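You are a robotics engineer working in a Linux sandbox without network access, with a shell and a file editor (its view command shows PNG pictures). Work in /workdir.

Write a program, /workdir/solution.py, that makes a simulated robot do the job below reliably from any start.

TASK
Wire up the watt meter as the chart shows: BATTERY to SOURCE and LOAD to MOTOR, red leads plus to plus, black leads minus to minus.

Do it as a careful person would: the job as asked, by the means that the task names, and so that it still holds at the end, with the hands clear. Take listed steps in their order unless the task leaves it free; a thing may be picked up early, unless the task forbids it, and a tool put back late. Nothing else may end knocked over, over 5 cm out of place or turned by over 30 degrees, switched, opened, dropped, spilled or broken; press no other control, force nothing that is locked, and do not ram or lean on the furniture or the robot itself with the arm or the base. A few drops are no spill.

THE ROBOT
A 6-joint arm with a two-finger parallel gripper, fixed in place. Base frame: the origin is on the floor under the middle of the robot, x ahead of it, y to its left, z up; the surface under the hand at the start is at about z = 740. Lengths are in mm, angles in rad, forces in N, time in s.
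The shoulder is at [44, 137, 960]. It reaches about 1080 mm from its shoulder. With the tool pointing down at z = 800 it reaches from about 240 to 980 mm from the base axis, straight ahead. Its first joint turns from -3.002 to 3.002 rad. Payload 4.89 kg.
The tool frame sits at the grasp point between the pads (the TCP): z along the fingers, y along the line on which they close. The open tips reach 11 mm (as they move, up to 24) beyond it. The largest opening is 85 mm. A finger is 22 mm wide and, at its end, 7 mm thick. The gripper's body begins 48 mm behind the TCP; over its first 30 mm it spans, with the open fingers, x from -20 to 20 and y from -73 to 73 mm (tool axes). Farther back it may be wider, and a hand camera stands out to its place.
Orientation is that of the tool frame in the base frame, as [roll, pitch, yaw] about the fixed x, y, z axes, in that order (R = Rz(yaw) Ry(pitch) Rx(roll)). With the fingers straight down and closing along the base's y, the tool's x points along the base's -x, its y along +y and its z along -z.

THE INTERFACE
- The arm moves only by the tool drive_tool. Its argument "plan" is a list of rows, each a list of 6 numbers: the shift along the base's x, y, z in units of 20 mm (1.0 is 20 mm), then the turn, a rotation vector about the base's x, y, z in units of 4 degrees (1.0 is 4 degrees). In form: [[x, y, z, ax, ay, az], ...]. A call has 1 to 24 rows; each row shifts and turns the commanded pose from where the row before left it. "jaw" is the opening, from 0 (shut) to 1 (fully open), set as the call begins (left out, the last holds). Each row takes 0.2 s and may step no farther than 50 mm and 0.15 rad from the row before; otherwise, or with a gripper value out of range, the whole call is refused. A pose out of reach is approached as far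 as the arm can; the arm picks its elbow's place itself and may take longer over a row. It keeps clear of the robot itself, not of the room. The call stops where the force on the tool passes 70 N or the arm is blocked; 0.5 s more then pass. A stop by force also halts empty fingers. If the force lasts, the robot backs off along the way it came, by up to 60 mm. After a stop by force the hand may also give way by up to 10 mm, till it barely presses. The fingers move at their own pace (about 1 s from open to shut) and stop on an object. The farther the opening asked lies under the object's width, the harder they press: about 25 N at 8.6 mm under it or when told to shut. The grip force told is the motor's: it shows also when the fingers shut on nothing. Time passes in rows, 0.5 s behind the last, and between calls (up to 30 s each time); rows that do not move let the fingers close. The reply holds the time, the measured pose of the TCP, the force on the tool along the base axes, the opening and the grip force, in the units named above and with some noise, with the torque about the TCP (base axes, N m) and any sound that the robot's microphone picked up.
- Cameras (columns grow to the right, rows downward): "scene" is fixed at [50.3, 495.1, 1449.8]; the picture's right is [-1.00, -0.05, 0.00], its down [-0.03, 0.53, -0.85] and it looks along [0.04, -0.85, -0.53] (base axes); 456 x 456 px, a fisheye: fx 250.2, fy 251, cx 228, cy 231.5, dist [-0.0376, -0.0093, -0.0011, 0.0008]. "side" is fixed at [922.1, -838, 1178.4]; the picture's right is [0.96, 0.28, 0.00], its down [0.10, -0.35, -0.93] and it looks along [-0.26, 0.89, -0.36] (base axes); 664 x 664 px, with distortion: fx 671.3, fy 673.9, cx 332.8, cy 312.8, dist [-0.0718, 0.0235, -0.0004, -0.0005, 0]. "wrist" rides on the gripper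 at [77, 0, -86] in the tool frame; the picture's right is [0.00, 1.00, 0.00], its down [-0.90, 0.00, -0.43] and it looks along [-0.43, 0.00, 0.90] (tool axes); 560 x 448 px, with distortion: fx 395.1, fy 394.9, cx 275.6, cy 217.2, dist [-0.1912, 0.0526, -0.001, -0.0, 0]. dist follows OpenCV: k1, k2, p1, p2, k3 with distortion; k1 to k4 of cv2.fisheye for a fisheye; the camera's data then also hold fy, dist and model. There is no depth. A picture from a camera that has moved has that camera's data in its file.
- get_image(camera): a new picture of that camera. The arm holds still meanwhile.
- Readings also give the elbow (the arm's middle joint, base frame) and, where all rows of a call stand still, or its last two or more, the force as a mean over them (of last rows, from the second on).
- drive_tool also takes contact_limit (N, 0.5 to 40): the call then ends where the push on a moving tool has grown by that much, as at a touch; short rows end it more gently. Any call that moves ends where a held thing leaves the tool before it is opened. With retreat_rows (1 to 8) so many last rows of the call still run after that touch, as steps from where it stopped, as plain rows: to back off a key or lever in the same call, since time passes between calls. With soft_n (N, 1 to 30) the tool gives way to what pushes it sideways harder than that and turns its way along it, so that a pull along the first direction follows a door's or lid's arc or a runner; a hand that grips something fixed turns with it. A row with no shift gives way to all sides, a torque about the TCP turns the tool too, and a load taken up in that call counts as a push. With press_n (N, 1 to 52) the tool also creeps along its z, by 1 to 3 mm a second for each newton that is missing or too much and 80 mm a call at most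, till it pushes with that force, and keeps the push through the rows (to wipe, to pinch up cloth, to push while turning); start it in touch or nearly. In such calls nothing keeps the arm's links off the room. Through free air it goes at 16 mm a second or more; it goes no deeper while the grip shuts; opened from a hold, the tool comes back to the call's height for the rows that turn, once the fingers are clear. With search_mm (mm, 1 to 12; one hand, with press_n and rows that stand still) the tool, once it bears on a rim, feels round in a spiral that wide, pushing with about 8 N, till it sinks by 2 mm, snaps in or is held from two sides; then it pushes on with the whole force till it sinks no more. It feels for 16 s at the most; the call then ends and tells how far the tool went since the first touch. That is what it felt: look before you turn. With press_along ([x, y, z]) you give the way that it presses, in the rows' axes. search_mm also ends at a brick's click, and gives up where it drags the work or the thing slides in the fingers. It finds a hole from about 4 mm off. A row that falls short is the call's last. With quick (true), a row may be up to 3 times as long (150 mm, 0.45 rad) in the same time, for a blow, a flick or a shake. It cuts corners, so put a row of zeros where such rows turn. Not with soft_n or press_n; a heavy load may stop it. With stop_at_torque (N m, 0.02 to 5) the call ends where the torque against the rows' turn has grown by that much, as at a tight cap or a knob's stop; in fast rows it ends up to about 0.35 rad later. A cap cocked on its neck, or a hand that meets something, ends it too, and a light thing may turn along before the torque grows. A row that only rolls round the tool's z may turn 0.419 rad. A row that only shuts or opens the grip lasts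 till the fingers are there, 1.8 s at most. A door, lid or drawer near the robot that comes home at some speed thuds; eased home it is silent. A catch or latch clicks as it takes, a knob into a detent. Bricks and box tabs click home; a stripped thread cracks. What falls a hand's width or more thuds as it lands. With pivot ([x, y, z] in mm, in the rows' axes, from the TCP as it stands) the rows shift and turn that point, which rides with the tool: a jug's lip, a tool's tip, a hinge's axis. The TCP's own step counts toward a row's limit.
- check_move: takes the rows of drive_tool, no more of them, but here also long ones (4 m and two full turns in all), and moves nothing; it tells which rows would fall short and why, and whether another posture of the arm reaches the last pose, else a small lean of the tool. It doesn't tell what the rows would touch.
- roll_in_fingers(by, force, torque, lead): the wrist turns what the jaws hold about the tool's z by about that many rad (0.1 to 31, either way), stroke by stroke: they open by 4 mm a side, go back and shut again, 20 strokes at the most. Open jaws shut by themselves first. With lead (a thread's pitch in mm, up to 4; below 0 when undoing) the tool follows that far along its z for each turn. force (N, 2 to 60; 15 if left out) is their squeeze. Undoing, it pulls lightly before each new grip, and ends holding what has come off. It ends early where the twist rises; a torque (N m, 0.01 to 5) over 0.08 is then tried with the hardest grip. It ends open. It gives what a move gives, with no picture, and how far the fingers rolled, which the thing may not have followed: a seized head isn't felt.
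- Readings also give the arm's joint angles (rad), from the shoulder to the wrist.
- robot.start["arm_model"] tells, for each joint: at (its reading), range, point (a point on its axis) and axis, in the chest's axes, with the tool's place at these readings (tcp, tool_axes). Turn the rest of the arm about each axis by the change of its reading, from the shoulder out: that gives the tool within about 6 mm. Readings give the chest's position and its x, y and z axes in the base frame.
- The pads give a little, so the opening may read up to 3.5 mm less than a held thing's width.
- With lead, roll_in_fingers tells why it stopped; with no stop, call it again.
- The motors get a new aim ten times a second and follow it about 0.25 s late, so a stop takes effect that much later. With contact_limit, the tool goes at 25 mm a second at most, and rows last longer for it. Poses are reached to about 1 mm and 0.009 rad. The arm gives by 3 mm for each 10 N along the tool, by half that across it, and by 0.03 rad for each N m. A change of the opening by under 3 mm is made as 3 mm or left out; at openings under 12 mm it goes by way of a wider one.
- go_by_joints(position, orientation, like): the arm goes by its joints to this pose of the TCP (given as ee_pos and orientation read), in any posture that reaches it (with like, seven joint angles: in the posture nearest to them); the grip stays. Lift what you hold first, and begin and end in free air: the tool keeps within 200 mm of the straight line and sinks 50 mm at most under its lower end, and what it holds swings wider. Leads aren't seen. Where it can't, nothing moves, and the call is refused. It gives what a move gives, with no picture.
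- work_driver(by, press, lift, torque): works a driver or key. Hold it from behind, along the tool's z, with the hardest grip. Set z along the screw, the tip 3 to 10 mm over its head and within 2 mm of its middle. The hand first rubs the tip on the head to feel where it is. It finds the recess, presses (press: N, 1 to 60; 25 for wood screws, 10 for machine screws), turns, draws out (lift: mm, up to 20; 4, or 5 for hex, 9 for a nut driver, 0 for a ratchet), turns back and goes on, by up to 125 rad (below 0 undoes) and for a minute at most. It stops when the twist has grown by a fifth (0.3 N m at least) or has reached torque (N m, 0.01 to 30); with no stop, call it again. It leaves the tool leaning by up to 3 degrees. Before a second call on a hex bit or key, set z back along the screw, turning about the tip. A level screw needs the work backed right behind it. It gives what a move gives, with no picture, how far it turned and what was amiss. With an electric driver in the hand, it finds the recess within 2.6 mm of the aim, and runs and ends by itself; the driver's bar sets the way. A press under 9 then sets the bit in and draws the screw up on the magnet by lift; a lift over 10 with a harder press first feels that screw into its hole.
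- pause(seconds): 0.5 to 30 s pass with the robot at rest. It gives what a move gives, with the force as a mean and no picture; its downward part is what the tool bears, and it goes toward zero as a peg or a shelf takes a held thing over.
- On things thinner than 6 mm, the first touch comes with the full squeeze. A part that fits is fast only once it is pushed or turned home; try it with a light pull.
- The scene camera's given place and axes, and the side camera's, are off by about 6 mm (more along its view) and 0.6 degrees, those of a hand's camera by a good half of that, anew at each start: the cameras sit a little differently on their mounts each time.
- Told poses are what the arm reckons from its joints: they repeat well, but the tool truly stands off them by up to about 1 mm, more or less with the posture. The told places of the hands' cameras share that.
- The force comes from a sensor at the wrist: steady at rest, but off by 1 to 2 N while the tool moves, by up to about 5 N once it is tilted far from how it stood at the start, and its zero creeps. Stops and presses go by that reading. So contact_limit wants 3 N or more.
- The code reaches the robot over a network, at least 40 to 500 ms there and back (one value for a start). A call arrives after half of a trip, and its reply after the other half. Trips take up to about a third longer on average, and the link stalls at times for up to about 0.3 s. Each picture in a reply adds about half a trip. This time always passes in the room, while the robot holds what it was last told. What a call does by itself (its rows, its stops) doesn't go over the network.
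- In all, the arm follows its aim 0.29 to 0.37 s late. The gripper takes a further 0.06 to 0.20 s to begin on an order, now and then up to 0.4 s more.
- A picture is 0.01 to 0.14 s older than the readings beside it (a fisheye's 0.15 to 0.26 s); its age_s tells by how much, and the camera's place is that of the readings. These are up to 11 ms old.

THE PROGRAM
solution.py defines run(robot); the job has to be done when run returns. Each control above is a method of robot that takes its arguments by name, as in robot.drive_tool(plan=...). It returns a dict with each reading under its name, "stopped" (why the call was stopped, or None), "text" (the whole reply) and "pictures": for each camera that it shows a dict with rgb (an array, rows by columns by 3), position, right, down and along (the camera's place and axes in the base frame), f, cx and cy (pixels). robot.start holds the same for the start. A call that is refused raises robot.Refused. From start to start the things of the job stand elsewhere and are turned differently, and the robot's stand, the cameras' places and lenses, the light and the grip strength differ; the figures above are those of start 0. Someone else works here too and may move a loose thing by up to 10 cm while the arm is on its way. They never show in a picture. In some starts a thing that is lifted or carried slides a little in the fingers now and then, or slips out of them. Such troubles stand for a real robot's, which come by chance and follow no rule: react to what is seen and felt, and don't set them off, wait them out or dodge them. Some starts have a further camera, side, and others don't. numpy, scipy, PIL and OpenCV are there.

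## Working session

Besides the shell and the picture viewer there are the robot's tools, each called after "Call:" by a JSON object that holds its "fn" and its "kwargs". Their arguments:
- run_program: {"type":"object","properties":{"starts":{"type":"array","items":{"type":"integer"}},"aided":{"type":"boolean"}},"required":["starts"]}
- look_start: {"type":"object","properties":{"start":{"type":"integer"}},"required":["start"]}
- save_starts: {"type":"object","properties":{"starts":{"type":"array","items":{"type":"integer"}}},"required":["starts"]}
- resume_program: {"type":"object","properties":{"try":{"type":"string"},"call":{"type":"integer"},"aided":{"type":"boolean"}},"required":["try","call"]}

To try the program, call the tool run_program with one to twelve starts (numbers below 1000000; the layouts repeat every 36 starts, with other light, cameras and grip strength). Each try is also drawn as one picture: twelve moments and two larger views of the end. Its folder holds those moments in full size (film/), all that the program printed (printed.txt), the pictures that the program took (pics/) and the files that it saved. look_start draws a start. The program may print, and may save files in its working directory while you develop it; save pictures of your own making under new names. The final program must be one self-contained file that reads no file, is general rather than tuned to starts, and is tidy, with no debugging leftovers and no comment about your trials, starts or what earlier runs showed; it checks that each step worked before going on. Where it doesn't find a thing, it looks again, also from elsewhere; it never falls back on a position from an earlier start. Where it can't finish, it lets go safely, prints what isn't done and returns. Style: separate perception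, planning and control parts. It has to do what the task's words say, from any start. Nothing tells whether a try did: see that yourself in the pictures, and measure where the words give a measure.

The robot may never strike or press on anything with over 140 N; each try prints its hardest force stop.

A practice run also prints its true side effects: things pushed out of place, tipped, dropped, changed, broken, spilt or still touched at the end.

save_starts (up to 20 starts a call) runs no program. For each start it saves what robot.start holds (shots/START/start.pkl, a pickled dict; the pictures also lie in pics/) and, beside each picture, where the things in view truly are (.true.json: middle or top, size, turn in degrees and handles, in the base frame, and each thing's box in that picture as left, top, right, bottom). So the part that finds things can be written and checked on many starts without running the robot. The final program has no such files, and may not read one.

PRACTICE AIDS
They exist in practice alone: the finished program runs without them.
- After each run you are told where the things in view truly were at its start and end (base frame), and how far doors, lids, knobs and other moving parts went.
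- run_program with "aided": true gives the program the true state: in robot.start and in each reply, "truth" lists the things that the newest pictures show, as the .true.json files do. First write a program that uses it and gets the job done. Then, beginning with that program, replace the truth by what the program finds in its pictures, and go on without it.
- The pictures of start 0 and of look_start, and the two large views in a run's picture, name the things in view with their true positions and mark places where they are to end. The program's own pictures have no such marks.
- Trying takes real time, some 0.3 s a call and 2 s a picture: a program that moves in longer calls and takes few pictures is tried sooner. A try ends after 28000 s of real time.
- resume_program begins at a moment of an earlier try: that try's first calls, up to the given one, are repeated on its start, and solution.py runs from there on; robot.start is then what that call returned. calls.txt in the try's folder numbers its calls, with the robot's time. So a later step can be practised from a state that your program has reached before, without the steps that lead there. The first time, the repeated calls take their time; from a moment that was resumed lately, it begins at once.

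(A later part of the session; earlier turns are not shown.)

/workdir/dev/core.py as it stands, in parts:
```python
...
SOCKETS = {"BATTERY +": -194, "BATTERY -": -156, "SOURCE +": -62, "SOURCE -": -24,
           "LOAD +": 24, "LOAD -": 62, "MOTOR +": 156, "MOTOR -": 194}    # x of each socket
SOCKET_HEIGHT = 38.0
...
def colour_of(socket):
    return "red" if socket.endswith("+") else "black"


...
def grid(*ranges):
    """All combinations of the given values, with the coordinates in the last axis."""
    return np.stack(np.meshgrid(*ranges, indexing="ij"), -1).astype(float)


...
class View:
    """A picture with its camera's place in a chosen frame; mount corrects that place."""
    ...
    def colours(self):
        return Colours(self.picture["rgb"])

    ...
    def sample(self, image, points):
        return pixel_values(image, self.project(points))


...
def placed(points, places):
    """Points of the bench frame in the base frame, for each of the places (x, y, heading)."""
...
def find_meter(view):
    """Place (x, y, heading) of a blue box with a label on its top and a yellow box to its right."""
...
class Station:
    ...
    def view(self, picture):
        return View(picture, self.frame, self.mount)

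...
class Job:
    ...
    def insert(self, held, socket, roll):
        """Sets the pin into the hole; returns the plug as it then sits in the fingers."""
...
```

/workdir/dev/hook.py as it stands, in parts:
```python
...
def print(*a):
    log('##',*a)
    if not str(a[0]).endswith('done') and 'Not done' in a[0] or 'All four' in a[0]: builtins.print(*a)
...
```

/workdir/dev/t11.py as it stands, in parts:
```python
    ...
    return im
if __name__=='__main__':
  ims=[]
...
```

View /workdir/runs/028_start2016/film.png

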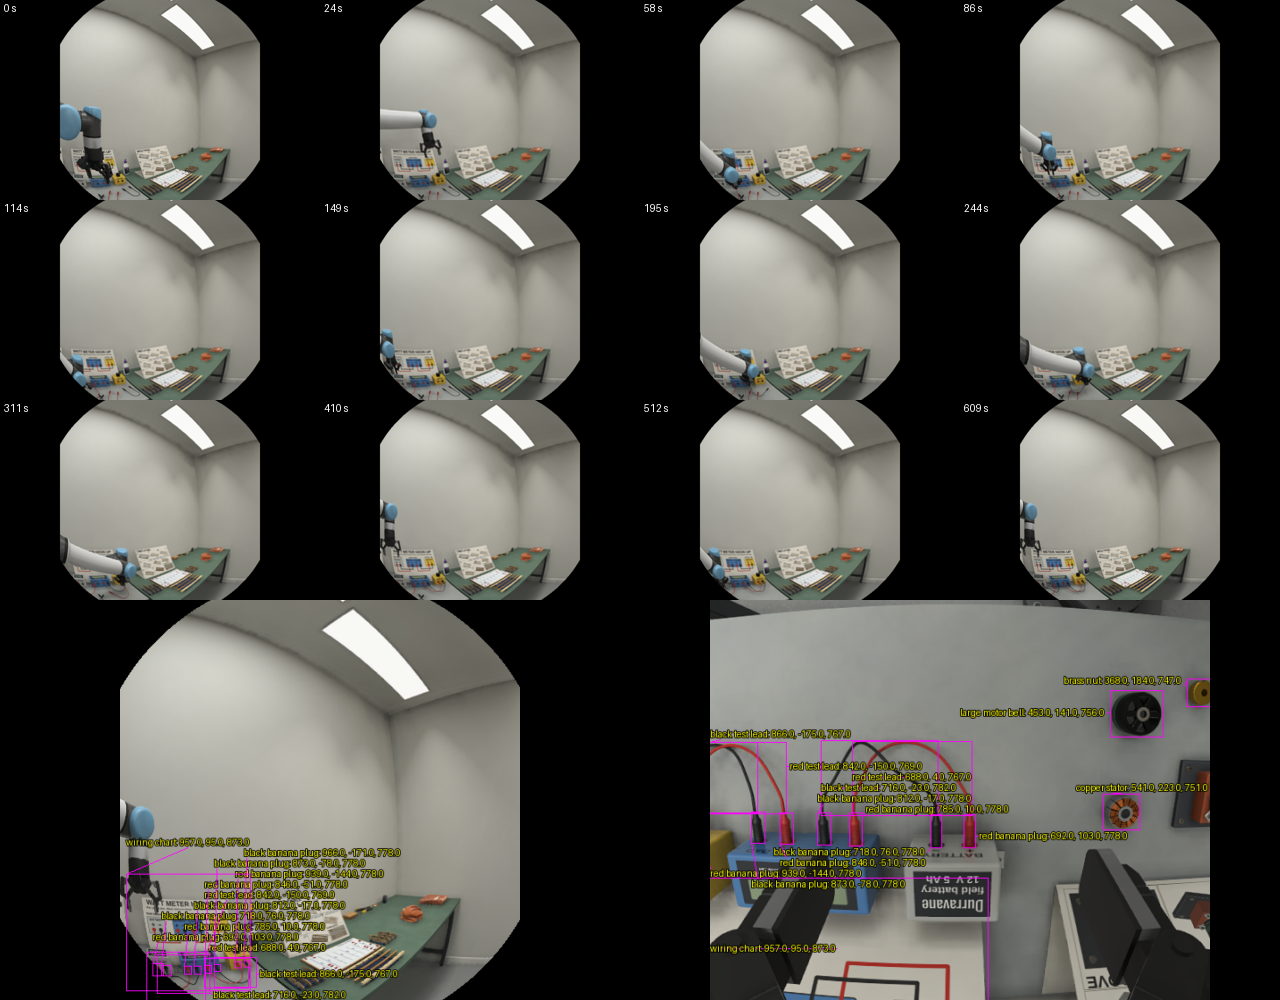

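Call:
{"fn": "run_program", "kwargs": {"starts": [2028,2029,2030,2031,2032,2033,2034,2035,2036,2037,2038,2039]}}

```text
start 2028: the program ran to its end; ended at 467 s after 271 calls; force stops 0; side effects: none; picture: runs/029_start2028/film.png
truly, at the start (base frame, mm): red test lead middle [265.0, -408.0, 743.0]; red banana plug middle [348.0, -430.0, 746.0], turned -126.0 degrees; red banana plug middle [312.0, -480.0, 746.0], turned -126.0 degrees; black test lead middle [303.0, -530.0, 743.0]; black banana plug middle [388.0, -515.0, 746.0], turned -101.0 degrees; black banana plug middle [376.0, -576.0, 746.0], turned -101.0 degrees; red test lead middle [302.0, -632.0, 743.0]; red banana plug middle [388.0, -624.0, 746.0], turned -106.0 degrees; red banana plug middle [371.0, -683.0, 746.0], turned -106.0 degrees; black test lead middle [249.0, -773.0, 743.0]; black banana plug middle [329.0, -740.0, 746.0], turned -89.0 degrees; black banana plug middle [330.0, -802.0, 746.0], turned -89.0 degrees; large motor bell middle [320.0, -220.0, 756.0], turned -90.0 degrees
truly, at the end (base frame, mm): red test lead middle [389.0, -484.0, 769.0]; red banana plug middle [462.0, -416.0, 778.0], turned -90.0 degrees; red banana plug middle [462.0, -548.0, 778.0], turned -90.0 degrees; black test lead middle [389.0, -518.0, 767.0]; black banana plug middle [462.0, -454.0, 778.0], turned -90.0 degrees; black banana plug middle [462.0, -586.0, 778.0], turned -90.0 degrees; red test lead middle [389.0, -702.0, 767.0]; red banana plug middle [462.0, -634.0, 778.0], turned -90.0 degrees; red banana plug middle [462.0, -766.0, 778.0], turned -90.0 degrees; black test lead middle [388.0, -736.0, 769.0]; black banana plug middle [462.0, -672.0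, 778.0], turned -90.0 degrees; black banana plug middle [462.0, -804.0, 778.0], turned -90.0 degrees; wiring chart middle [644.0, -610.0, 873.0], turned -90.0 degrees; wing rib middle [288.0, -909.0, 758.0], turned -90.0 degrees; wing rib middle [294.0, -943.0, 758.0], turned -90.0 degrees; rib holder middle [275.0, -960.0, 746.0], turned -90.0 degrees
BATTERY -: done
SOURCE -: done
MOTOR +: done
LOAD +: done
LOAD -: done
MOTOR -: done
SOURCE +: done
BATTERY +: done
All four leads are plugged in as the chart shows.

start 2029: the program ran to its end; ended at 542 s after 295 calls; force stops 0; side effects: none; picture: runs/029_start2029/film.png
truly, at the start (base frame, mm): red test lead middle [592.0, -143.0, 743.0]; red banana plug middle [579.0, -58.0, 746.0], turned -13.0 degrees; red banana plug middle [640.0, -71.0, 746.0], turned -13.0 degrees; black test lead middle [663.0, -207.0, 743.0]; black banana plug middle [706.0, -132.0, 746.0], turned -51.0 degrees; black banana plug middle [745.0, -180.0, 746.0], turned -51.0 degrees; red test lead middle [779.0, -220.0, 743.0]; red banana plug middle [821.0, -145.0, 746.0], turned -51.0 degrees; red banana plug middle [861.0, -193.0, 746.0], turned -50.0 degrees; black test lead middle [884.0, -344.0, 743.0]; black banana plug middle [889.0, -258.0, 746.0], turned -24.0 degrees; black banana plug middle [945.0, -283.0, 746.0], turned -24.0 degrees; large motor bell middle [453.0, 71.0, 756.0], turned -45.0 degrees; brass nut middle [368.0, 113.0, 747.0], turned -45.0 degrees; burnt stator middle [304.0, 191.0, 751.0], turned -45.0 degrees; copper stator middle [541.0, 152.0, 751.0], turned -45.0 degrees
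truly, at the end (base frame, mm): red test lead middle [688.0, -67.0, 769.0]; red banana plug middle [692.0, 33.0, 778.0], turned -45.0 degrees; red banana plug middle [785.0, -61.0, 778.0], turned -45.0 degrees; black test lead middle [712.0, -92.0, 767.0]; black banana plug middle [718.0, 6.0, 778.0], turned -45.0 degrees; black banana plug middle [812.0, -88.0, 778.0], turned -45.0 degrees; red test lead middle [842.0, -221.0, 767.0]; red banana plug middle [846.0, -122.0, 778.0], turned -45.0 degrees; red banana plug middle [939.0, -215.0, 778.0], turned -45.0 degrees; black test lead middle [866.0, -246.0, 768.0]; black banana plug middle [873.0, -149.0, 778.0], turned -45.0 degrees; black banana plug middle [966.0, -242.0, 778.0], turned -45.0 degrees; large motor bell middle [453.0, 71.0, 756.0], turned -45.0 degrees; copper stator middle [541.0, 152.0, 751.0], turned -45.0 degrees; wiring chart middle [957.0, 24.0, 873.0], turned -45.0 degrees; brass nut middle [368.0, 113.0, 747.0], turned -45.0 degrees
BATTERY -: done
SOURCE -: done
MOTOR +: done
LOAD +: done
SOURCE +: done
BATTERY +: done
dragging a black plug clear: done
LOAD -: done
MOTOR -: done
All four leads are plugged in as the chart shows.

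start 2030: the program ran to its end; ended at 509 s after 288 calls; force stops 0; side effects: none; picture: runs/029_start2030/film.png
truly, at the start (base frame, mm): red test lead middle [622.0, -183.0, 743.0]; red banana plug middle [657.0, -105.0, 746.0], turned -46.0 degrees; red banana plug middle [701.0, -149.0, 746.0], turned -46.0 degrees; black test lead middle [643.0, -94.0, 743.0]; black banana plug middle [692.0, -22.0, 746.0], turned -55.0 degrees; black banana plug middle [727.0, -73.0, 746.0], turned -55.0 degrees; red test lead middle [758.0, -293.0, 743.0]; red banana plug middle [788.0, -212.0, 746.0], turned -42.0 degrees; red banana plug middle [834.0, -254.0, 746.0], turned -42.0 degrees; black test lead middle [875.0, -324.0, 743.0]; black banana plug middle [923.0, -252.0, 746.0], turned -54.0 degrees; black banana plug middle [959.0, -303.0, 746.0], turned -54.0 degrees
truly, at the end (base frame, mm): red test lead middle [693.0, -67.0, 762.0]; red banana plug middle [692.0, 32.0, 778.0], turned -45.0 degrees; red banana plug middle [785.0, -61.0, 778.0], turned -45.0 degrees; black test lead middle [711.0, -81.0, 761.0]; black banana plug middle [718.0, 6.0, 778.0], turned -45.0 degrees; black banana plug middle [812.0, -88.0, 778.0], turned -45.0 degrees; red test lead middle [842.0, -221.0, 769.0]; red banana plug middle [846.0, -122.0, 778.0], turned -45.0 degrees; red banana plug middle [939.0, -215.0, 778.0], turned -45.0 degrees; black test lead middle [866.0, -246.0, 767.0]; black banana plug middle [873.0, -149.0, 778.0], turned -45.0 degrees; black banana plug middle [966.0, -242.0, 778.0], turned -45.0 degrees; large motor bell middle [453.0, 71.0, 756.0], turned -45.0 degrees; copper stator middle [541.0, 152.0, 751.0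], turned -45.0 degrees; wiring chart middle [957.0, 24.0, 873.0], turned -45.0 degrees; brass nut middle [368.0, 113.0, 747.0], turned -45.0 degrees
SOURCE +: done
BATTERY +: done
LOAD -: done
MOTOR -: done
BATTERY -: done
SOURCE -: done
dragging a red plug clear: done
MOTOR +: done
LOAD +: done
All four leads are plugged in as the chart shows.

start 2031: the program ran to its end; ended at 458 s after 282 calls; force stops 0; side effects: none; picture: runs/029_start2031/film.png
truly, at the start (base frame, mm): red test lead middle [292.0, -373.0, 743.0]; red banana plug middle [376.0, -389.0, 746.0], turned -122.0 degrees; red banana plug middle [343.0, -441.0, 746.0], turned -122.0 degrees; black test lead middle [331.0, -529.0, 743.0]; black banana plug middle [410.0, -493.0, 746.0], turned -87.0 degrees; black banana plug middle [413.0, -555.0, 746.0], turned -87.0 degrees; red test lead middle [262.0, -650.0, 743.0]; red banana plug middle [338.0, -609.0, 746.0], turned -83.0 degrees; red banana plug middle [345.0, -671.0, 746.0], turned -83.0 degrees; black test lead middle [346.0, -684.0, 743.0]; black banana plug middle [427.0, -654.0, 746.0], turned -91.0 degrees; black banana plug middle [426.0, -716.0, 746.0], turned -91.0 degrees; large motor bell middle [320.0, -220.0, 756.0], turned -90.0 degrees
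truly, at the end (base frame, mm): red test lead middle [389.0, -484.0, 769.0]; red banana plug middle [462.0, -416.0, 778.0], turned -90.0 degrees; red banana plug middle [462.0, -548.0, 778.0], turned -90.0 degrees; black test lead middle [388.0, -518.0, 767.0]; black banana plug middle [462.0, -454.0, 778.0], turned -90.0 degrees; black banana plug middle [462.0, -586.0, 778.0], turned -90.0 degrees; red test lead middle [389.0, -701.0, 768.0]; red banana plug middle [462.0, -634.0, 778.0], turned -90.0 degrees; red banana plug middle [462.0, -766.0, 778.0], turned -90.0 degrees; black test lead middle [390.0, -736.0, 763.0]; black banana plug middle [462.0, -672.0, 778.0], turned -90.0 degrees; black banana plug middle [462.0, -804.0, 778.0], turned -90.0 degrees; wiring chart middle [644.0, -610.0, 873.0], turned -90.0 degrees; wing rib middle [287.0, -909.0, 758.0], turned -90.0 degrees; wing rib middle [293.0, -943.0, 758.0], turned -90.0 degrees; rib holder middle [275.0, -960.0, 746.0], turned -90.0 degrees
LOAD -: done
MOTOR -: done
BATTERY -: done
SOURCE -: done
MOTOR +: done
LOAD +: done
SOURCE +: done
BATTERY +: done
All four leads are plugged in as the chart shows.

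start 2032: the program ran to its end; ended at 533 s after 286 calls; force stops 0; side effects: none; picture: runs/029_start2032/film.png
truly, at the start (base frame, mm): red test lead middle [458.0, 218.0, 743.0]; red banana plug middle [440.0, 302.0, 746.0], turned -9.0 degrees; red banana plug middle [501.0, 293.0, 746.0], turned -9.0 degrees; black test lead middle [512.0, 353.0, 743.0]; black banana plug middle [455.0, 419.0, 746.0], turned 20.0 degrees; black banana plug middle [514.0, 440.0, 746.0], turned 20.0 degrees; red test lead middle [657.0, 323.0, 743.0]; red banana plug middle [650.0, 409.0, 746.0], turned -17.0 degrees; red banana plug middle [710.0, 391.0, 746.0], turned -17.0 degrees; black test lead middle [773.0, 288.0, 743.0]; black banana plug middle [753.0, 372.0, 746.0], turned -8.0 degrees; black banana plug middle [815.0, 364.0, 746.0], turned -7.0 degrees
truly, at the end (base frame, mm): red test lead middle [483.0, 389.0, 768.0]; red banana plug middle [416.0, 462.0, 778.0], turned 0.0 degrees; red banana plug middle [548.0, 462.0, 778.0], turned 0.0 degrees; black test lead middle [518.0, 389.0, 766.0]; black banana plug middle [454.0, 462.0, 778.0], turned 0.0 degrees; black banana plug middle [586.0, 462.0, 778.0], turned 0.0 degrees; red test lead middle [702.0, 389.0, 767.0]; red banana plug middle [634.0, 462.0, 778.0], turned 0.0 degrees; red banana plug middle [766.0, 462.0, 778.0], turned 0.0 degrees; black test lead middle [736.0, 388.0, 768.0]; black banana plug middle [672.0, 462.0, 778.0], turned 0.0 degrees; black banana plug middle [804.0, 462.0, 778.0], turned 0.0 degrees; large motor bell middle [220.0, 320.0, 756.0], turned 0.0 degrees; copper stator middle [225.0, 440.0, 751.0], turned 0.0 degrees; wiring chart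 middle [610.0, 644.0, 873.0], turned 0.0 degrees; brass nut middle [130.0, 290.0, 747.0], turned 0.0 degrees
BATTERY -: done
SOURCE -: done
MOTOR +: done
LOAD +: done
SOURCE +: done
BATTERY +: done
dragging a black plug clear: done
LOAD -: done
MOTOR -: done
All four leads are plugged in as the chart shows.

start 2033: the program ran to its end; ended at 35 s after 22 calls; force stops 0; side effects: none; picture: runs/029_start2033/film.png
truly, at the start (base frame, mm): red test lead middle [597.0, -12.0, 743.0]; red banana plug middle [619.0, 71.0, 746.0], turned -36.0 degrees; red banana plug middle [669.0, 35.0, 746.0], turned -36.0 degrees; black test lead middle [707.0, -122.0, 743.0]; black banana plug middle [717.0, -37.0, 746.0], turned -28.0 degrees; black banana plug middle [772.0, -66.0, 746.0], turned -28.0 degrees; red test lead middle [746.0, -219.0, 743.0]; red banana plug middle [782.0, -141.0, 746.0], turned -46.0 degrees; red banana plug middle [825.0, -186.0, 746.0], turned -46.0 degrees; black test lead middle [883.0, -271.0, 743.0]; black banana plug middle [901.0, -187.0, 746.0], turned -34.0 degrees; black banana plug middle [953.0, -221.0, 746.0], turned -34.0 degrees; large motor bell middle [453.0, 141.0, 756.0], turned -45.0 degrees; brass nut middle [368.0, 184.0, 747.0], turned -45.0 degrees; copper stator middle [541.0, 223.0, 751.0], turned -45.0 degrees; burnt stator middle [304.0, 262.0, 751.0], turned -45.0 degrees
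truly, at the end (base frame, mm): red test lead middle [597.0, -12.0, 743.0]; red banana plug middle [619.0, 71.0, 746.0], turned -36.0 degrees; red banana plug middle [669.0, 35.0, 746.0], turned -36.0 degrees; black test lead middle [707.0, -122.0, 743.0]; black banana plug middle [717.0, -37.0, 746.0], turned -28.0 degrees; black banana plug middle [772.0, -66.0, 746.0], turned -28.0 degrees; red test lead middle [746.0, -219.0, 743.0]; red banana plug middle [782.0, -141.0, 746.0], turned -46.0 degrees; red banana plug middle [825.0, -186.0, 746.0], turned -46.0 degrees; black test lead middle [883.0, -271.0, 743.0]; black banana plug middle [901.0, -187.0, 746.0], turned -34.0 degrees; black banana plug middle [953.0, -221.0, 746.0], turned -34.0 degrees
The meter and its sockets weren't found.
Not done: the red lead from BATTERY + to SOURCE +.
Not done: the black lead from BATTERY - to SOURCE -.
Not done: the red lead from LOAD + to MOTOR +.
Not done: the black lead from LOAD - to MOTOR -.

start 2034: the program ran to its end; ended at 525 s after 290 calls; force stops 0; side effects: none; picture: runs/029_start2034/film.png
truly, at the start (base frame, mm): red test lead middle [504.0, 78.0, 743.0]; red banana plug middle [580.0, 118.0, 746.0], turned -84.0 degrees; red banana plug middle [587.0, 56.0, 746.0], turned -84.0 degrees; black test lead middle [613.0, -78.0, 743.0]; black banana plug middle [670.0, -13.0, 746.0], turned -62.0 degrees; black banana plug middle [699.0, -67.0, 746.0], turned -62.0 degrees; red test lead middle [760.0, -132.0, 743.0]; red banana plug middle [776.0, -48.0, 746.0], turned -32.0 degrees; red banana plug middle [828.0, -81.0, 746.0], turned -32.0 degrees; black test lead middle [815.0, -234.0, 743.0]; black banana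 plug middle [864.0, -163.0, 746.0], turned -56.0 degrees; black banana plug middle [899.0, -214.0, 746.0], turned -56.0 degrees; large motor bell middle [417.0, 177.0, 756.0], turned -45.0 degrees
truly, at the end (base frame, mm): red test lead middle [652.0, 39.0, 769.0]; red banana plug middle [656.0, 139.0, 778.0], turned -45.0 degrees; red banana plug middle [750.0, 45.0, 778.0], turned -45.0 degrees; black test lead middle [677.0, 14.0, 767.0]; black banana plug middle [683.0, 112.0, 778.0], turned -45.0 degrees; black banana plug middle [776.0, 18.0, 778.0], turned -45.0 degrees; red test lead middle [807.0, -115.0, 767.0]; red banana plug middle [810.0, -16.0, 778.0], turned -45.0 degrees; red banana plug middle [904.0, -109.0, 778.0], turned -45.0 degrees; black test lead middle [830.0, -140.0, 768.0]; black banana plug middle [837.0, -42.0, 778.0], turned -45.0 degrees; black banana plug middle [931.0, -136.0, 778.0], turned -45.0 degrees; large motor bell middle [417.0, 177.0, 756.0], turned -45.0 degrees; copper stator middle [506.0, 258.0, 751.0], turned -45.0 degrees; wiring chart middle [922.0, 130.0, 873.0], turned -45.0 degrees; brass nut middle [332.0, 219.0, 747.0], turned -45.0 degrees
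BATTERY -: done
SOURCE -: done
MOTOR +: done
LOAD +: done
SOURCE +: done
BATTERY +: done
dragging a black plug clear: done
LOAD -: done
MOTOR -: done
All four leads are plugged in as the chart shows.

start 2035: the program ran to its end; ended at 510 s after 286 calls; force stops 0; side effects: none; picture: runs/029_start2035/film.png
truly, at the start (base frame, mm): red test lead middle [647.0, -258.0, 743.0]; red banana plug middle [670.0, -176.0, 746.0], turned -37.0 degrees; red banana plug middle [719.0, -213.0, 746.0], turned -37.0 degrees; black test lead middle [689.0, -128.0, 743.0]; black banana plug middle [755.0, -76.0, 746.0], turned -72.0 degrees; black banana plug middle [775.0, -135.0, 746.0], turned -72.0 degrees; red test lead middle [786.0, -313.0, 743.0]; red banana plug middle [809.0, -230.0, 746.0], turned -38.0 degrees; red banana plug middle [859.0, -266.0, 746.0], turned -36.0 degrees; black test lead middle [834.0, -369.0, 743.0]; black banana plug middle [910.0, -325.0, 746.0], turned -78.0 degrees; black banana plug middle [912.0, -367.0, 746.0], turned -62.0 degrees; large motor bell middle [488.0, 35.0, 756.0], turned -45.0 degrees; copper stator middle [576.0, 117.0, 751.0], turned -45.0 degrees; brass nut middle [403.0, 78.0, 747.0], turned -45.0 degrees; burnt stator middle [339.0, 156.0, 751.0], turned -45.0 degrees
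truly, at the end (base frame, mm): red test lead middle [723.0, -102.0, 769.0]; red banana plug middle [727.0, -3.0, 778.0], turned -45.0 degrees; red banana plug middle [820.0, -96.0, 778.0], turned -45.0 degrees; black test lead middle [747.0, -126.0, 767.0]; black banana plug middle [754.0, -30.0, 778.0], turned -45.0 degrees; black banana plug middle [847.0, -123.0, 778.0], turned -45.0 degrees; red test lead middle [877.0, -256.0, 767.0]; red banana plug middle [881.0, -157.0, 778.0], turned -45.0 degrees; red banana plug middle [974.0, -250.0, 778.0], turned -45.0 degrees; black test lead middle [901.0, -282.0, 769.0]; black banana plug middle [908.0, -184.0, 778.0], turned -45.0 degrees; black banana plug middle [1001.0, -277.0, 778.0], turned -45.0 degrees; wiring chart middle [993.0, -12.0, 873.0], turned -45.0 degrees; wing rib middle [952.0, -475.0, 758.0], turned -45.0 degrees; wing rib middle [980.0, -495.0, 758.0], turned -45.0 degrees; rib holder middle [979.0, -520.0, 746.0], turned -45.0 degrees
BATTERY -: done
SOURCE -: done
MOTOR +: done
LOAD +: done
LOAD -: done
MOTOR -: done
SOURCE +: done
BATTERY +: done
All four leads are plugged in as the chart shows.

start 2036: the program ran to its end; ended at 654 s after 331 calls; force stops 0; side effects: none; picture: runs/029_start2036/film.png
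truly, at the start (base frame, mm): red test lead middle [633.0, -50.0, 743.0]; red banana plug middle [687.0, 17.0, 746.0], turned -60.0 degrees; red banana plug middle [718.0, -36.0, 746.0], turned -60.0 degrees; black test lead middle [790.0, -178.0, 743.0]; black banana plug middle [828.0, -100.0, 746.0], turned -47.0 degrees; black banana plug middle [870.0, -146.0, 746.0], turned -47.0 degrees; red test lead middle [801.0, -214.0, 744.0]; red banana plug middle [836.0, -135.0, 746.0], turned -44.0 degrees; red banana plug middle [879.0, -179.0, 746.0], turned -45.0 degrees; black test lead middle [932.0, -325.0, 743.0]; black banana plug middle [923.0, -239.0, 746.0], turned -15.0 degrees; black banana plug middle [983.0, -255.0, 746.0], turned -14.0 degrees
truly, at the end (base frame, mm): red test lead middle [723.0, -31.0, 765.0]; red banana plug middle [727.0, 68.0, 778.0], turned -45.0 degrees; red banana plug middle [820.0, -25.0, 778.0], turned -45.0 degrees; black test lead middle [748.0, -56.0, 766.0]; black banana plug middle [754.0, 41.0, 778.0], turned -45.0 degrees; black banana plug middle [847.0, -52.0, 778.0], turned -45.0 degrees; red test lead middle [876.0, -184.0, 765.0]; red banana plug middle [881.0, -86.0, 778.0], turned -45.0 degrees; red banana plug middle [974.0, -180.0, 778.0], turned -45.0 degrees; black test lead middle [901.0, -211.0, 769.0]; black banana plug middle [908.0, -113.0, 778.0], turned -45.0 degrees; black banana plug middle [1001.0, -206.0, 778.0], turned -45.0 degrees; large motor bell middle [488.0, 106.0, 756.0], turned -45.0 degrees; copper stator middle [576.0, 187.0, 751.0], turned -45.0 degrees; wiring chart middle [993.0, 59.0, 873.0], turned -45.0 degrees; brass nut middle [403.0, 148.0, 747.0], turned -45.0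 degrees
SOURCE +: done
BATTERY +: done
BATTERY -: done
SOURCE -: the pin doesn't find the hole
SOURCE -: done
MOTOR +: done
LOAD -: done
MOTOR -: done
dragging a red plug clear: done
LOAD +: done
All four leads are plugged in as the chart shows.

start 2037: the program ran to its end; ended at 535 s after 272 calls; force stops 0; side effects: none; picture: runs/029_start2037/film.png
truly, at the start (base frame, mm): red test lead middle [442.0, 275.0, 743.0]; red banana plug middle [409.0, 355.0, 746.0], turned 1.0 degrees; red banana plug middle [471.0, 356.0, 746.0], turned 1.0 degrees; black test lead middle [543.0, 296.0, 744.0]; black banana plug middle [526.0, 381.0, 746.0], turned -10.0 degrees; black banana plug middle [588.0, 370.0, 746.0], turned -11.0 degrees; red test lead middle [612.0, 327.0, 743.0]; red banana plug middle [636.0, 409.0, 746.0], turned -38.0 degrees; red banana plug middle [685.0, 371.0, 746.0], turned -38.0 degrees; black test lead middle [782.0, 302.0, 743.0]; black banana plug middle [771.0, 388.0, 746.0], turned -14.0 degrees; black banana plug middle [831.0, 373.0, 746.0], turned -14.0 degrees
truly, at the end (base frame, mm): red test lead middle [484.0, 389.0, 769.0]; red banana plug middle [416.0, 462.0, 778.0], turned 0.0 degrees; red banana plug middle [548.0, 462.0, 778.0], turned 0.0 degrees; black test lead middle [518.0, 388.0, 767.0]; black banana plug middle [454.0, 462.0, 778.0], turned 0.0 degrees; black banana plug middle [586.0, 462.0, 778.0], turned 0.0 degrees; red test lead middle [702.0, 389.0, 769.0]; red banana plug middle [634.0, 462.0, 778.0], turned 0.0 degrees; red banana plug middle [766.0, 462.0, 778.0], turned 0.0 degrees; black test lead middle [736.0, 388.0, 767.0]; black banana plug middle [672.0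, 462.0, 778.0], turned 0.0 degrees; black banana plug middle [804.0, 462.0, 778.0], turned 0.0 degrees; large motor bell middle [220.0, 320.0, 756.0], turned 0.0 degrees; copper stator middle [225.0, 440.0, 751.0], turned 0.0 degrees; wiring chart middle [610.0, 644.0, 873.0], turned 0.0 degrees; brass nut middle [130.0, 290.0, 747.0], turned 0.0 degrees
LOAD -: done
MOTOR -: done
BATTERY -: done
SOURCE -: done
SOURCE +: done
BATTERY +: done
MOTOR +: done
LOAD +: done
All four leads are plugged in as the chart shows.

start 2038: the program ran to its end; ended at 450 s after 274 calls; force stops 0; side effects: none; picture: runs/029_start2038/film.png
truly, at the start (base frame, mm): red test lead middle [501.0, 242.0, 743.0]; red banana plug middle [438.0, 300.0, 746.0], turned 26.0 degrees; red banana plug middle [494.0, 327.0, 746.0], turned 26.0 degrees; black test lead middle [590.0, 338.0, 743.0]; black banana plug middle [526.0, 396.0, 746.0], turned 26.0 degrees; black banana plug middle [582.0, 424.0, 746.0], turned 27.0 degrees; red test lead middle [642.0, 312.0, 744.0]; red banana plug middle [632.0, 397.0, 746.0], turned -14.0 degrees; red banana plug middle [693.0, 383.0, 746.0], turned -16.0 degrees; black test lead middle [812.0, 251.0, 743.0]; black banana plug middle [749.0, 310.0, 746.0], turned 26.0 degrees; black banana plug middle [805.0, 337.0, 746.0], turned 26.0 degrees; wiring chart middle [610.0, 643.0, 873.0], turned 0.0 degrees; copper stator middle [225.0, 440.0, 751.0], turned 0.0 degrees; large motor bell middle [220.0, 320.0, 756.0], turned 0.0 degrees
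truly, at the end (base frame, mm): red test lead middle [484.0, 388.0, 769.0]; red banana plug middle [416.0, 462.0, 778.0], turned 0.0 degrees; red banana plug middle [548.0, 462.0, 778.0], turned 0.0 degrees; black test lead middle [519.0, 388.0, 767.0]; black banana plug middle [454.0, 462.0, 778.0], turned 0.0 degrees; black banana plug middle [586.0, 462.0, 778.0], turned 0.0 degrees; red test lead middle [702.0, 389.0, 767.0]; red banana plug middle [634.0, 462.0, 778.0], turned 0.0 degrees; red banana plug middle [766.0, 462.0, 778.0], turned 0.0 degrees; black test lead middle [736.0, 388.0, 768.0]; black banana plug middle [672.0, 462.0, 778.0], turned 0.0 degrees; black banana plug middle [804.0, 462.0, 778.0], turned 0.0 degrees; large motor bell middle [220.0, 320.0, 756.0], turned 0.0 degrees; copper stator middle [225.0, 440.0, 751.0], turned 0.0 degrees; wiring chart middle [610.0, 643.0, 873.0], turned 0.0 degrees; brass nut middle [130.0, 290.0, 747.0], turned 0.0 degrees
BATTERY -: done
SOURCE -: done
MOTOR +: done
LOAD +: done
SOURCE +: done
BATTERY +: done
LOAD -: done
MOTOR -: done
All four leads are plugged in as the chart shows.

start 2039: the program ran to its end; ended at 620 s after 288 calls; force stops 0; side effects: none; picture: runs/029_start2039/film.png
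truly, at the start (base frame, mm): red test lead middle [555.0, 9.0, 743.0]; red banana plug middle [574.0, 92.0, 746.0], turned -35.0 degrees; red banana plug middle [625.0, 57.0, 746.0], turned -35.0 degrees; black test lead middle [643.0, -31.0, 744.0]; black banana plug middle [680.0, 49.0, 746.0], turned -47.0 degrees; black banana plug middle [722.0, -1.0, 746.0], turned -45.0 degrees; red test lead middle [690.0, -75.0, 745.0]; red banana plug middle [760.0, -27.0, 746.0], turned -78.0 degrees; red banana plug middle [776.0, -87.0, 746.0], turned -78.0 degrees; black test lead middle [802.0, -218.0, 743.0]; black banana plug middle [857.0, -151.0, 746.0], turned -60.0 degrees; black banana plug middle [888.0, -205.0, 746.0], turned -60.0 degrees; leaflet middle [551.0, 494.0, 873.0], turned -45.0 degrees; copper stator middle [506.0, 258.0, 751.0], turned -45.0 degrees; large motor bell middle [417.0, 177.0, 756.0], turned -45.0 degrees; brass nut middle [332.0, 219.0, 747.0], turned -45.0 degrees
truly, at the end (base frame, mm): red test lead middle [652.0, 39.0, 769.0]; red banana plug middle [656.0, 138.0, 778.0], turned -45.0 degrees; red banana plug middle [749.0, 45.0, 778.0], turned -45.0 degrees; black test lead middle [698.0, 1.0, 762.0]; black banana plug middle [683.0, 112.0, 778.0], turned -45.0 degrees; black banana plug middle [783.0, -25.0, 786.0], turned -27.0 degrees; red test lead middle [802.0, -107.0, 770.0]; red banana plug middle [810.0, -16.0, 778.0], turned -45.0 degrees; red banana plug middle [904.0, -109.0, 778.0], turned -45.0 degrees; black test lead middle [831.0, -140.0, 767.0]; black banana plug middle [837.0, -42.0, 778.0], turned -45.0 degrees; black banana plug middle [931.0, -136.0, 778.0], turned -45.0 degrees; large motor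 bell middle [417.0, 177.0, 756.0], turned -45.0 degrees; brass nut middle [332.0, 219.0, 747.0], turned -45.0 degrees; copper stator middle [506.0, 258.0, 751.0], turned -45.0 degrees; burnt stator middle [269.0, 297.0, 751.0], turned -45.0 degrees
LOAD -: done
MOTOR -: done
SOURCE +: done
BATTERY +: done
BATTERY -: done
MOTOR +: done
LOAD +: done
SOURCE -: something lies under the fingers
Not done: the black lead from BATTERY - to SOURCE -.
```

```bash
cd /workdir && ls runs/029_start2033 runs/029_start2033/pics; cat runs/029_start2033/calls.txt | cut -c1-200; python3 - <<'E'
import cv2,glob,numpy as np
fs=sorted(glob.glob('/workdir/runs/029_start2033/pics/*.png'))
ims=[cv2.resize(cv2.imread(f),(420,336)) for f in fs]
for f,i in zip(fs,ims): cv2.putText(i,f.split('/')[-1],(4,16),0,0.5,(0,255,255),1)
while len(ims)%4: ims.append(np.zeros_like(ims[0]))
cv2.imwrite('/workdir/view/a.png',np.vstack([np.hstack(ims[i:i+4]) for i in range(0,len(ims),4)]))
E
```

```text
runs/029_start2033:
calls.txt
film
film.png
pics
printed.txt
solution.py

runs/029_start2033/pics:
000_scene.json
000_scene.png
000_side.json
000_side.png
000_wrist.json
000_wrist.png
002_wrist.json
002_wrist.png
004_wrist.json
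004_wrist.png
007_wrist.json
007_wrist.png
009_wrist.json
009_wrist.png
012_wrist.json
012_wrist.png
014_wrist.json
014_wrist.png
017_wrist.json
017_wrist.png
019_wrist.json
019_wrist.png
022_wrist.json
022_wrist.png
024_wrist.json
024_wrist.png
027_wrist.json
027_wrist.png
1 2.7 s drive_tool
2 2.9 s get_image
3 4.6 s drive_tool
4 4.8 s get_image
5 7.5 s drive_tool
6 7.8 s get_image
7 10.4 s drive_tool
8 10.7 s get_image
9 14.5 s drive_tool
10 14.7 s get_image
11 17.8 s drive_tool
12 18.0 s get_image
13 21.0 s drive_tool
14 21.2 s get_image
15 24.2 s drive_tool
16 24.5 s get_image
17 27.1 s drive_tool
18 27.3 s get_image
19 31.0 s drive_tool
20 31.3 s get_image
21 34.4 s drive_tool
22 34.6 s get_image
```

View /workdir/view/a.png

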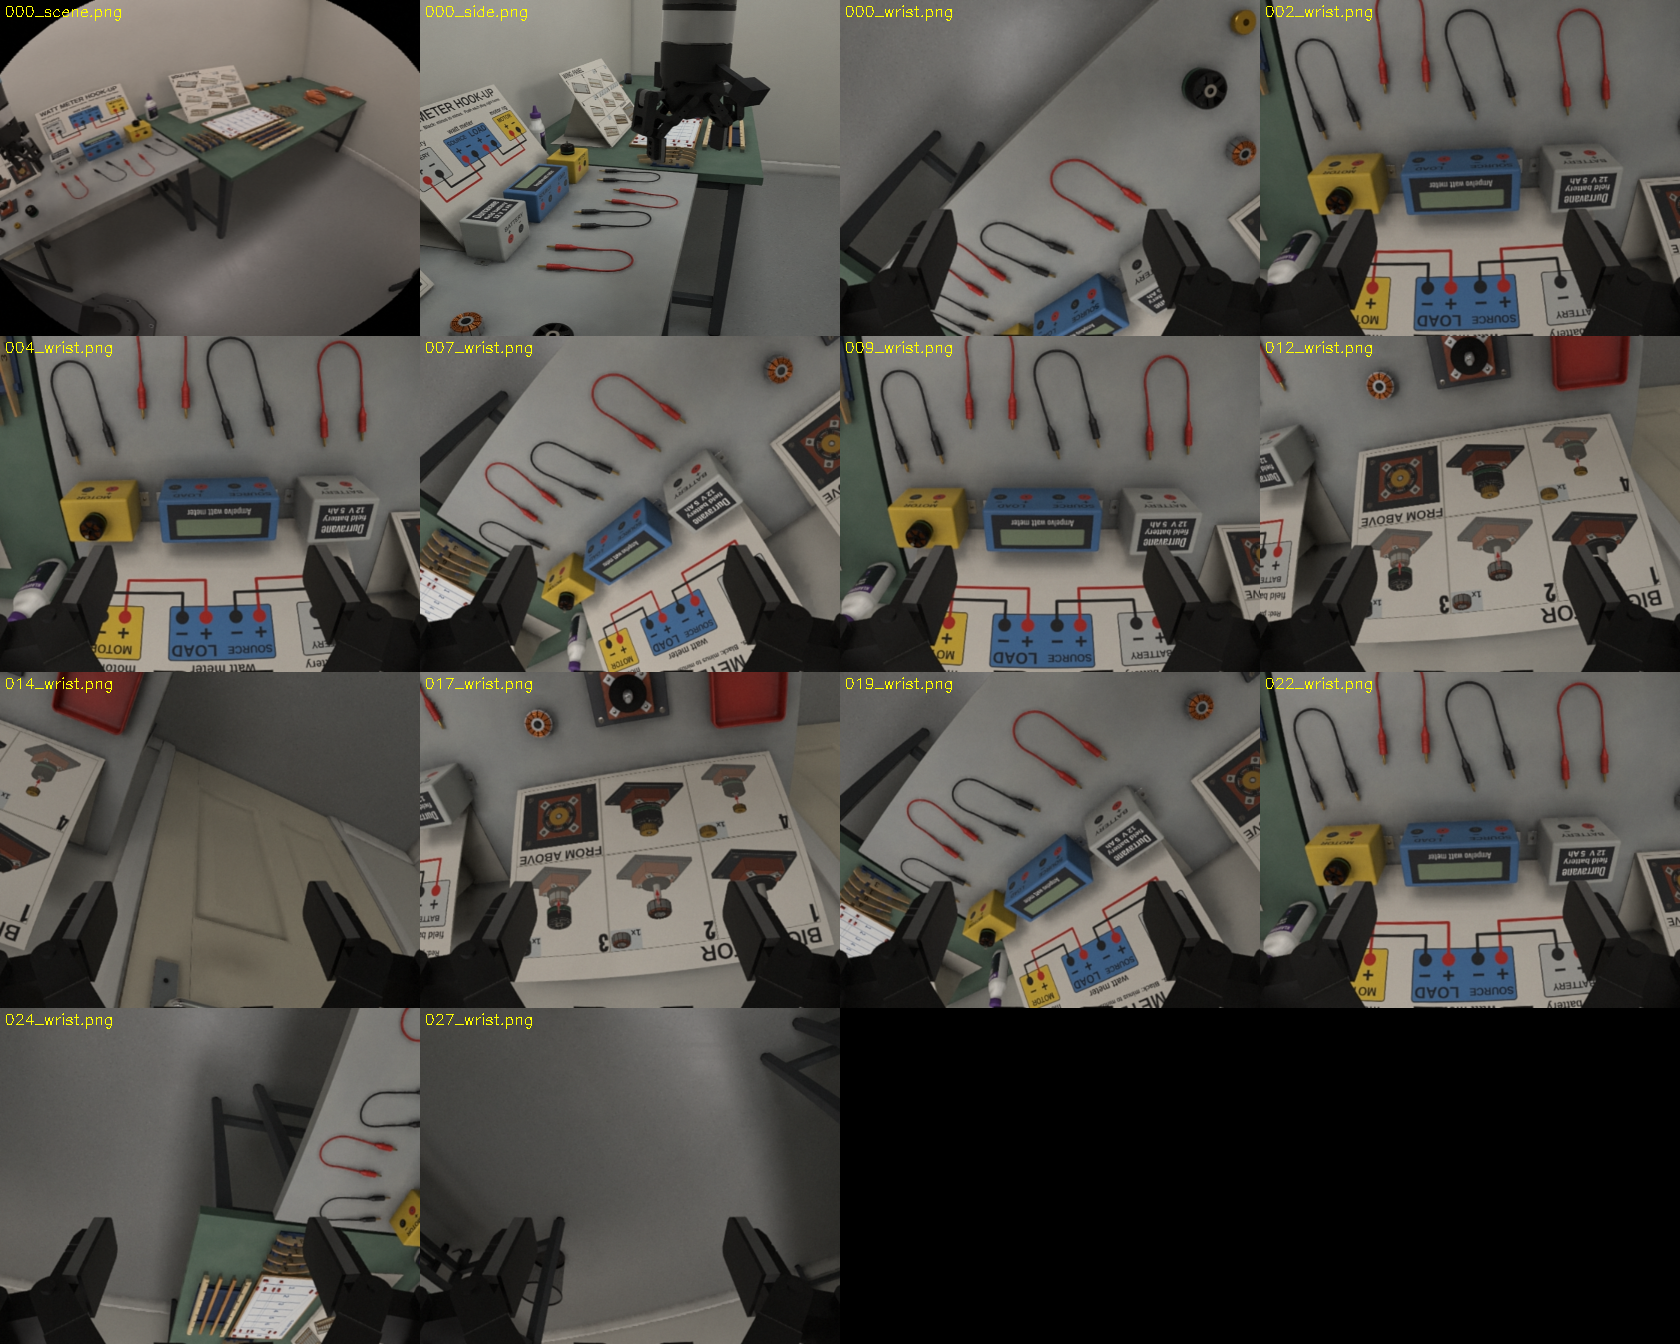

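```bash
cd /workdir && cat runs/029_start2033/pics/002_wrist.json; echo; cat > dev/t30.py <<'E'
import sys,json,glob,cv2,numpy as np
sys.path.insert(0,'/workdir/dev')
from core import *
import core
def load(f):
    d=json.load(open(f.replace('.png','.json'))); d['rgb']=cv2.imread(f)[...,::-1].copy(); return d
def row(view, place):
    angles = np.radians(range(0, 360, 45))
    ring = np.outer(np.cos(angles), X) + np.outer(np.sin(angles), Z)
    centres = [x * X + SOCKET_HEIGHT * Z for name, x in SOCKETS.items() if colour_of(name) == "red"]
    points = np.vstack([centre + radius * ring for centre in centres for radius in (6.5, 13)])
    for reach, step in ((40, 4), (4, 1)):
        shifts = np.arange(-reach, reach + 1, step)
        places = (place + grid(shifts, shifts, shifts / 5)).reshape(-1, 3)
        red = view.sample(view.colours.red, placed(points, places)).reshape(len(places), 4, 2, -1).mean(-1)
        contrast = red[..., 0] - red[..., 1]
        index = contrast.mean(1).argmax()
        place, score = places[index], contrast[index]
    return place,score
if __name__=='__main__':
    for f in sys.argv[1:]:
        v=View(load(f)); p=find_meter(v)
        if p is None: print(f,None); continue
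        q,s=row(v,p); print(f,p.round(1),q.round(1),s.round(2))
E
python3 dev/t30.py runs/029_start2033/pics/0{02,04,09,22}_wrist.png; python3 dev/t30.py runs/02[789]_*/pics/002_wrist.png runs/019_*/pics/002_wrist.png | awk '{print}' | cut -c6-140
```

```text
{"position": [699.5, -133.5, 1159.3], "right": [-0.6708, 0.7417, -0.005], "down": [0.6676, 0.6067, 0.4316], "along": [0.3231, 0.2861, -0.902], "f": 395.1, "cx": 275.6, "cy": 217.2, "fy": 394.9, "dist": [-0.1912, 0.0526, -0.001, -0.0, 0], "model": "radial", "age_s": 0.091}
runs/029_start2033/pics/002_wrist.png [830. -28. 314.] [839.  -26.  315.2] [0.55 0.77 0.48 0.19]
runs/029_start2033/pics/004_wrist.png [830. -31. 315.] [837. -25. 315.] [0.19 0.53 0.74 0.32]
runs/029_start2033/pics/009_wrist.png [830. -28. 314.] [838. -27. 315.] [0.47 0.82 0.52 0.15]
runs/029_start2033/pics/022_wrist.png [830. -28. 314.] [837.  -26.  314.8] [0.37 0.8  0.63 0.19]
027_start109/pics/002_wrist.png [793. -66. 315.] [802. -61. 315.] [0.65 0.72 0.74 0.67]
027_start110/pics/002_wrist.png [865. -65. 312.] [873.  -63.  314.6] [0.84 0.84 0.87 0.77]
027_start111/pics/002_wrist.png [830. -31. 314.] [839. -27. 315.] [0.78 0.82 0.76 0.55]
027_start112/pics/002_wrist.png [ 825. -103.  313.] [831.  -98.  314.4] [0.8  0.82 0.88 0.73]
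027_start113/pics/002_wrist.png [ 865. -135.  314.] [ 873.  -133.   315.2] [0.73 0.86 0.87 0.74]
027_start114/pics/002_wrist.png [865.   6. 314.] [872.    9.  314.8] [0.62 0.74 0.76 0.6 ]
027_start115/pics/002_wrist.png [ 825. -106.  314.] [ 833.  -104.   315.6] [0.66 0.72 0.74 0.66]
027_start116/pics/002_wrist.png [ 825. -100.  313.] [832.  -98.  314.2] [0.78 0.87 0.87 0.73]
027_start117/pics/002_wrist.png [ 827. -102.  314.] [ 836.  -100.   315.2] [0.7  0.63 0.61 0.62]
027_start252/pics/002_wrist.png [830. -39. 315.] [837.  -33.  315.2] [0.67 0.66 0.69 0.63]
027_start288/pics/002_wrist.png [830. -31. 315.] [839. -27. 315.] [0.91 0.86 0.85 0.74]
027_start324/pics/002_wrist.png [825. -28. 314.] [833. -25. 315.] [0.85 0.82 0.82 0.82]
028_start2016/pics/002_wrist.png [825. -31. 313.] [833.  -29.  314.8] [0.86 0.88 0.86 0.73]
028_start2017/pics/002_wrist.png [790. -68. 314.] [798.  -66.  315.4] [0.59 0.59 0.63 0.59]
028_start2018/pics/002_wrist.png [865. -68. 313.] [873.  -66.  315.4] [0.89 0.86 0.88 0.8 ]
028_start2019/pics/002_wrist.png [825. -26. 313.] [833.  -24.  314.8] [0.82 0.76 0.77 0.74]
028_start2020/pics/002_wrist.png [ 833. -103.  313.] [ 840.  -100.   314.8] [0.92 0.9  0.9  0.79]
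028_start2021/pics/002_wrist.png [ 862. -133.  315.] [ 871. -128.  315.] [0.81 0.76 0.76 0.75]
028_start2022/pics/002_wrist.png [860.  -2. 315.] [867.    4.  314.8] [0.85 0.85 0.89 0.75]
028_start2023/pics/002_wrist.png [ 825. -100.  313.] [833. -99. 315.] [0.8  0.87 0.89 0.79]
028_start2024/pics/002_wrist.png [ 830. -106.  313.] [ 837. -103.  315.] [0.73 0.77 0.8  0.63]
028_start2025/pics/002_wrist.png [830. -98. 315.] [839.  -95.  315.2] [0.9  0.87 0.86 0.81]
028_start2026/pics/002_wrist.png [ 828. -103.  313.] [834.  -99.  314.8] [0.83 0.81 0.82 0.74]
028_start2027/pics/002_wrist.png [ 828. -106.  314.] [ 836.  -101.   314.6] [0.9  0.86 0.85 0.8 ]
029_start2028/pics/002_wrist.png [ 465. -609.  271.] [ 471. -605.  270.] [0.85 0.84 0.82 0.77]
029_start2029/pics/002_wrist.png [ 825. -103.  315.] [833. -99. 315.] [0.86 0.84 0.8  0.68]
029_start2030/pics/002_wrist.png [ 825. -103.  314.] [832. -99. 315.] [0.75 0.84 0.76 0.59]
029_start2031/pics/002_wrist.png [ 462. -617.  271.] [ 470.  -613.   269.8] [0.87 0.85 0.87 0.75]
029_start2032/pics/002_wrist.png [606. 460.   0.] [6.10e+02 4.69e+02 2.00e-01] [0.79 0.8  0.78 0.69]
029_start2033/pics/002_wrist.png [830. -28. 314.] [839.  -26.  315.2] [0.55 0.77 0.48 0.19]
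029_start2034/pics/002_wrist.png [796.   1. 315.] [803.    6.  315.2] [0.82 0.87 0.88 0.72]
029_start2035/pics/002_wrist.png [ 862. -135.  313.] [ 871.  -134.   314.8] [0.9  0.84 0.83 0.73]
029_start2036/pics/002_wrist.png [865. -66. 314.] [869.  -61.  314.8] [0.49 0.79 0.72 0.3 ]
029_start2037/pics/002_wrist.png [606. 468.  -4.] [ 6.12e+02  4.71e+02 -2.00e-01] [0.75 0.8  0.84 0.73]
029_start2038/pics/002_wrist.png [606. 463.  -2.] [ 6.12e+02  4.69e+02 -2.00e-01] [0.81 0.8  0.8  0.75]
029_start2039/pics/002_wrist.png [793.   4. 314.] [800.   7. 315.] [0.65 0.65 0.63 0.62]
019_start1001/pics/002_wrist.png [862. -63. 314.] [871.  -60.  315.2] [0.91 0.88 0.88 0.79]
019_start1002/pics/002_wrist.png [865.   7. 312.] [872.    8.  314.8] [0.47 0.75 0.82 0.49]
019_start1003/pics/002_wrist.png [553. 473.  -2.] [557. 479.  -0.] [0.62 0.72 0.76 0.55]
019_start1004/pics/002_wrist.png [862. -63. 314.] [870.  -60.  314.6] [0.89 0.84 0.85 0.81]
019_start1005/pics/002_wrist.png [553. 468.  -4.] [559. 471.   0.] [0.82 0.81 0.83 0.75]
019_start1006/pics/002_wrist.png [761. -34. 315.] [770. -30. 315.] [0.78 0.83 0.85 0.73]
019_start1007/pics/002_wrist.png [ 833. -109.  315.] [ 840.  -103.   315.4] [0.85 0.83 0.83 0.68]
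019_start1008/pics/002_wrist.png [828. -31. 314.] [836.  -29.  315.2] [0.9  0.86 0.84 0.79]
019_start1009/pics/002_wrist.png [795. -68. 314.] [801. -66. 315.] [0.51 0.62 0.62 0.58]
019_start1010/pics/002_wrist.png [862. -71. 315.] [867.  -65.  315.2] [0.76 0.76 0.75 0.63]
019_start139/pics/002_wrist.png [553. 460.  -1.] [ 5.58e+02  4.68e+02 -2.00e-01] [0.85 0.82 0.81 0.73]
019_start142/pics/002_wrist.png [761. -34. 313.] [769. -31. 315.] [0.84 0.79 0.73 0.67]
```

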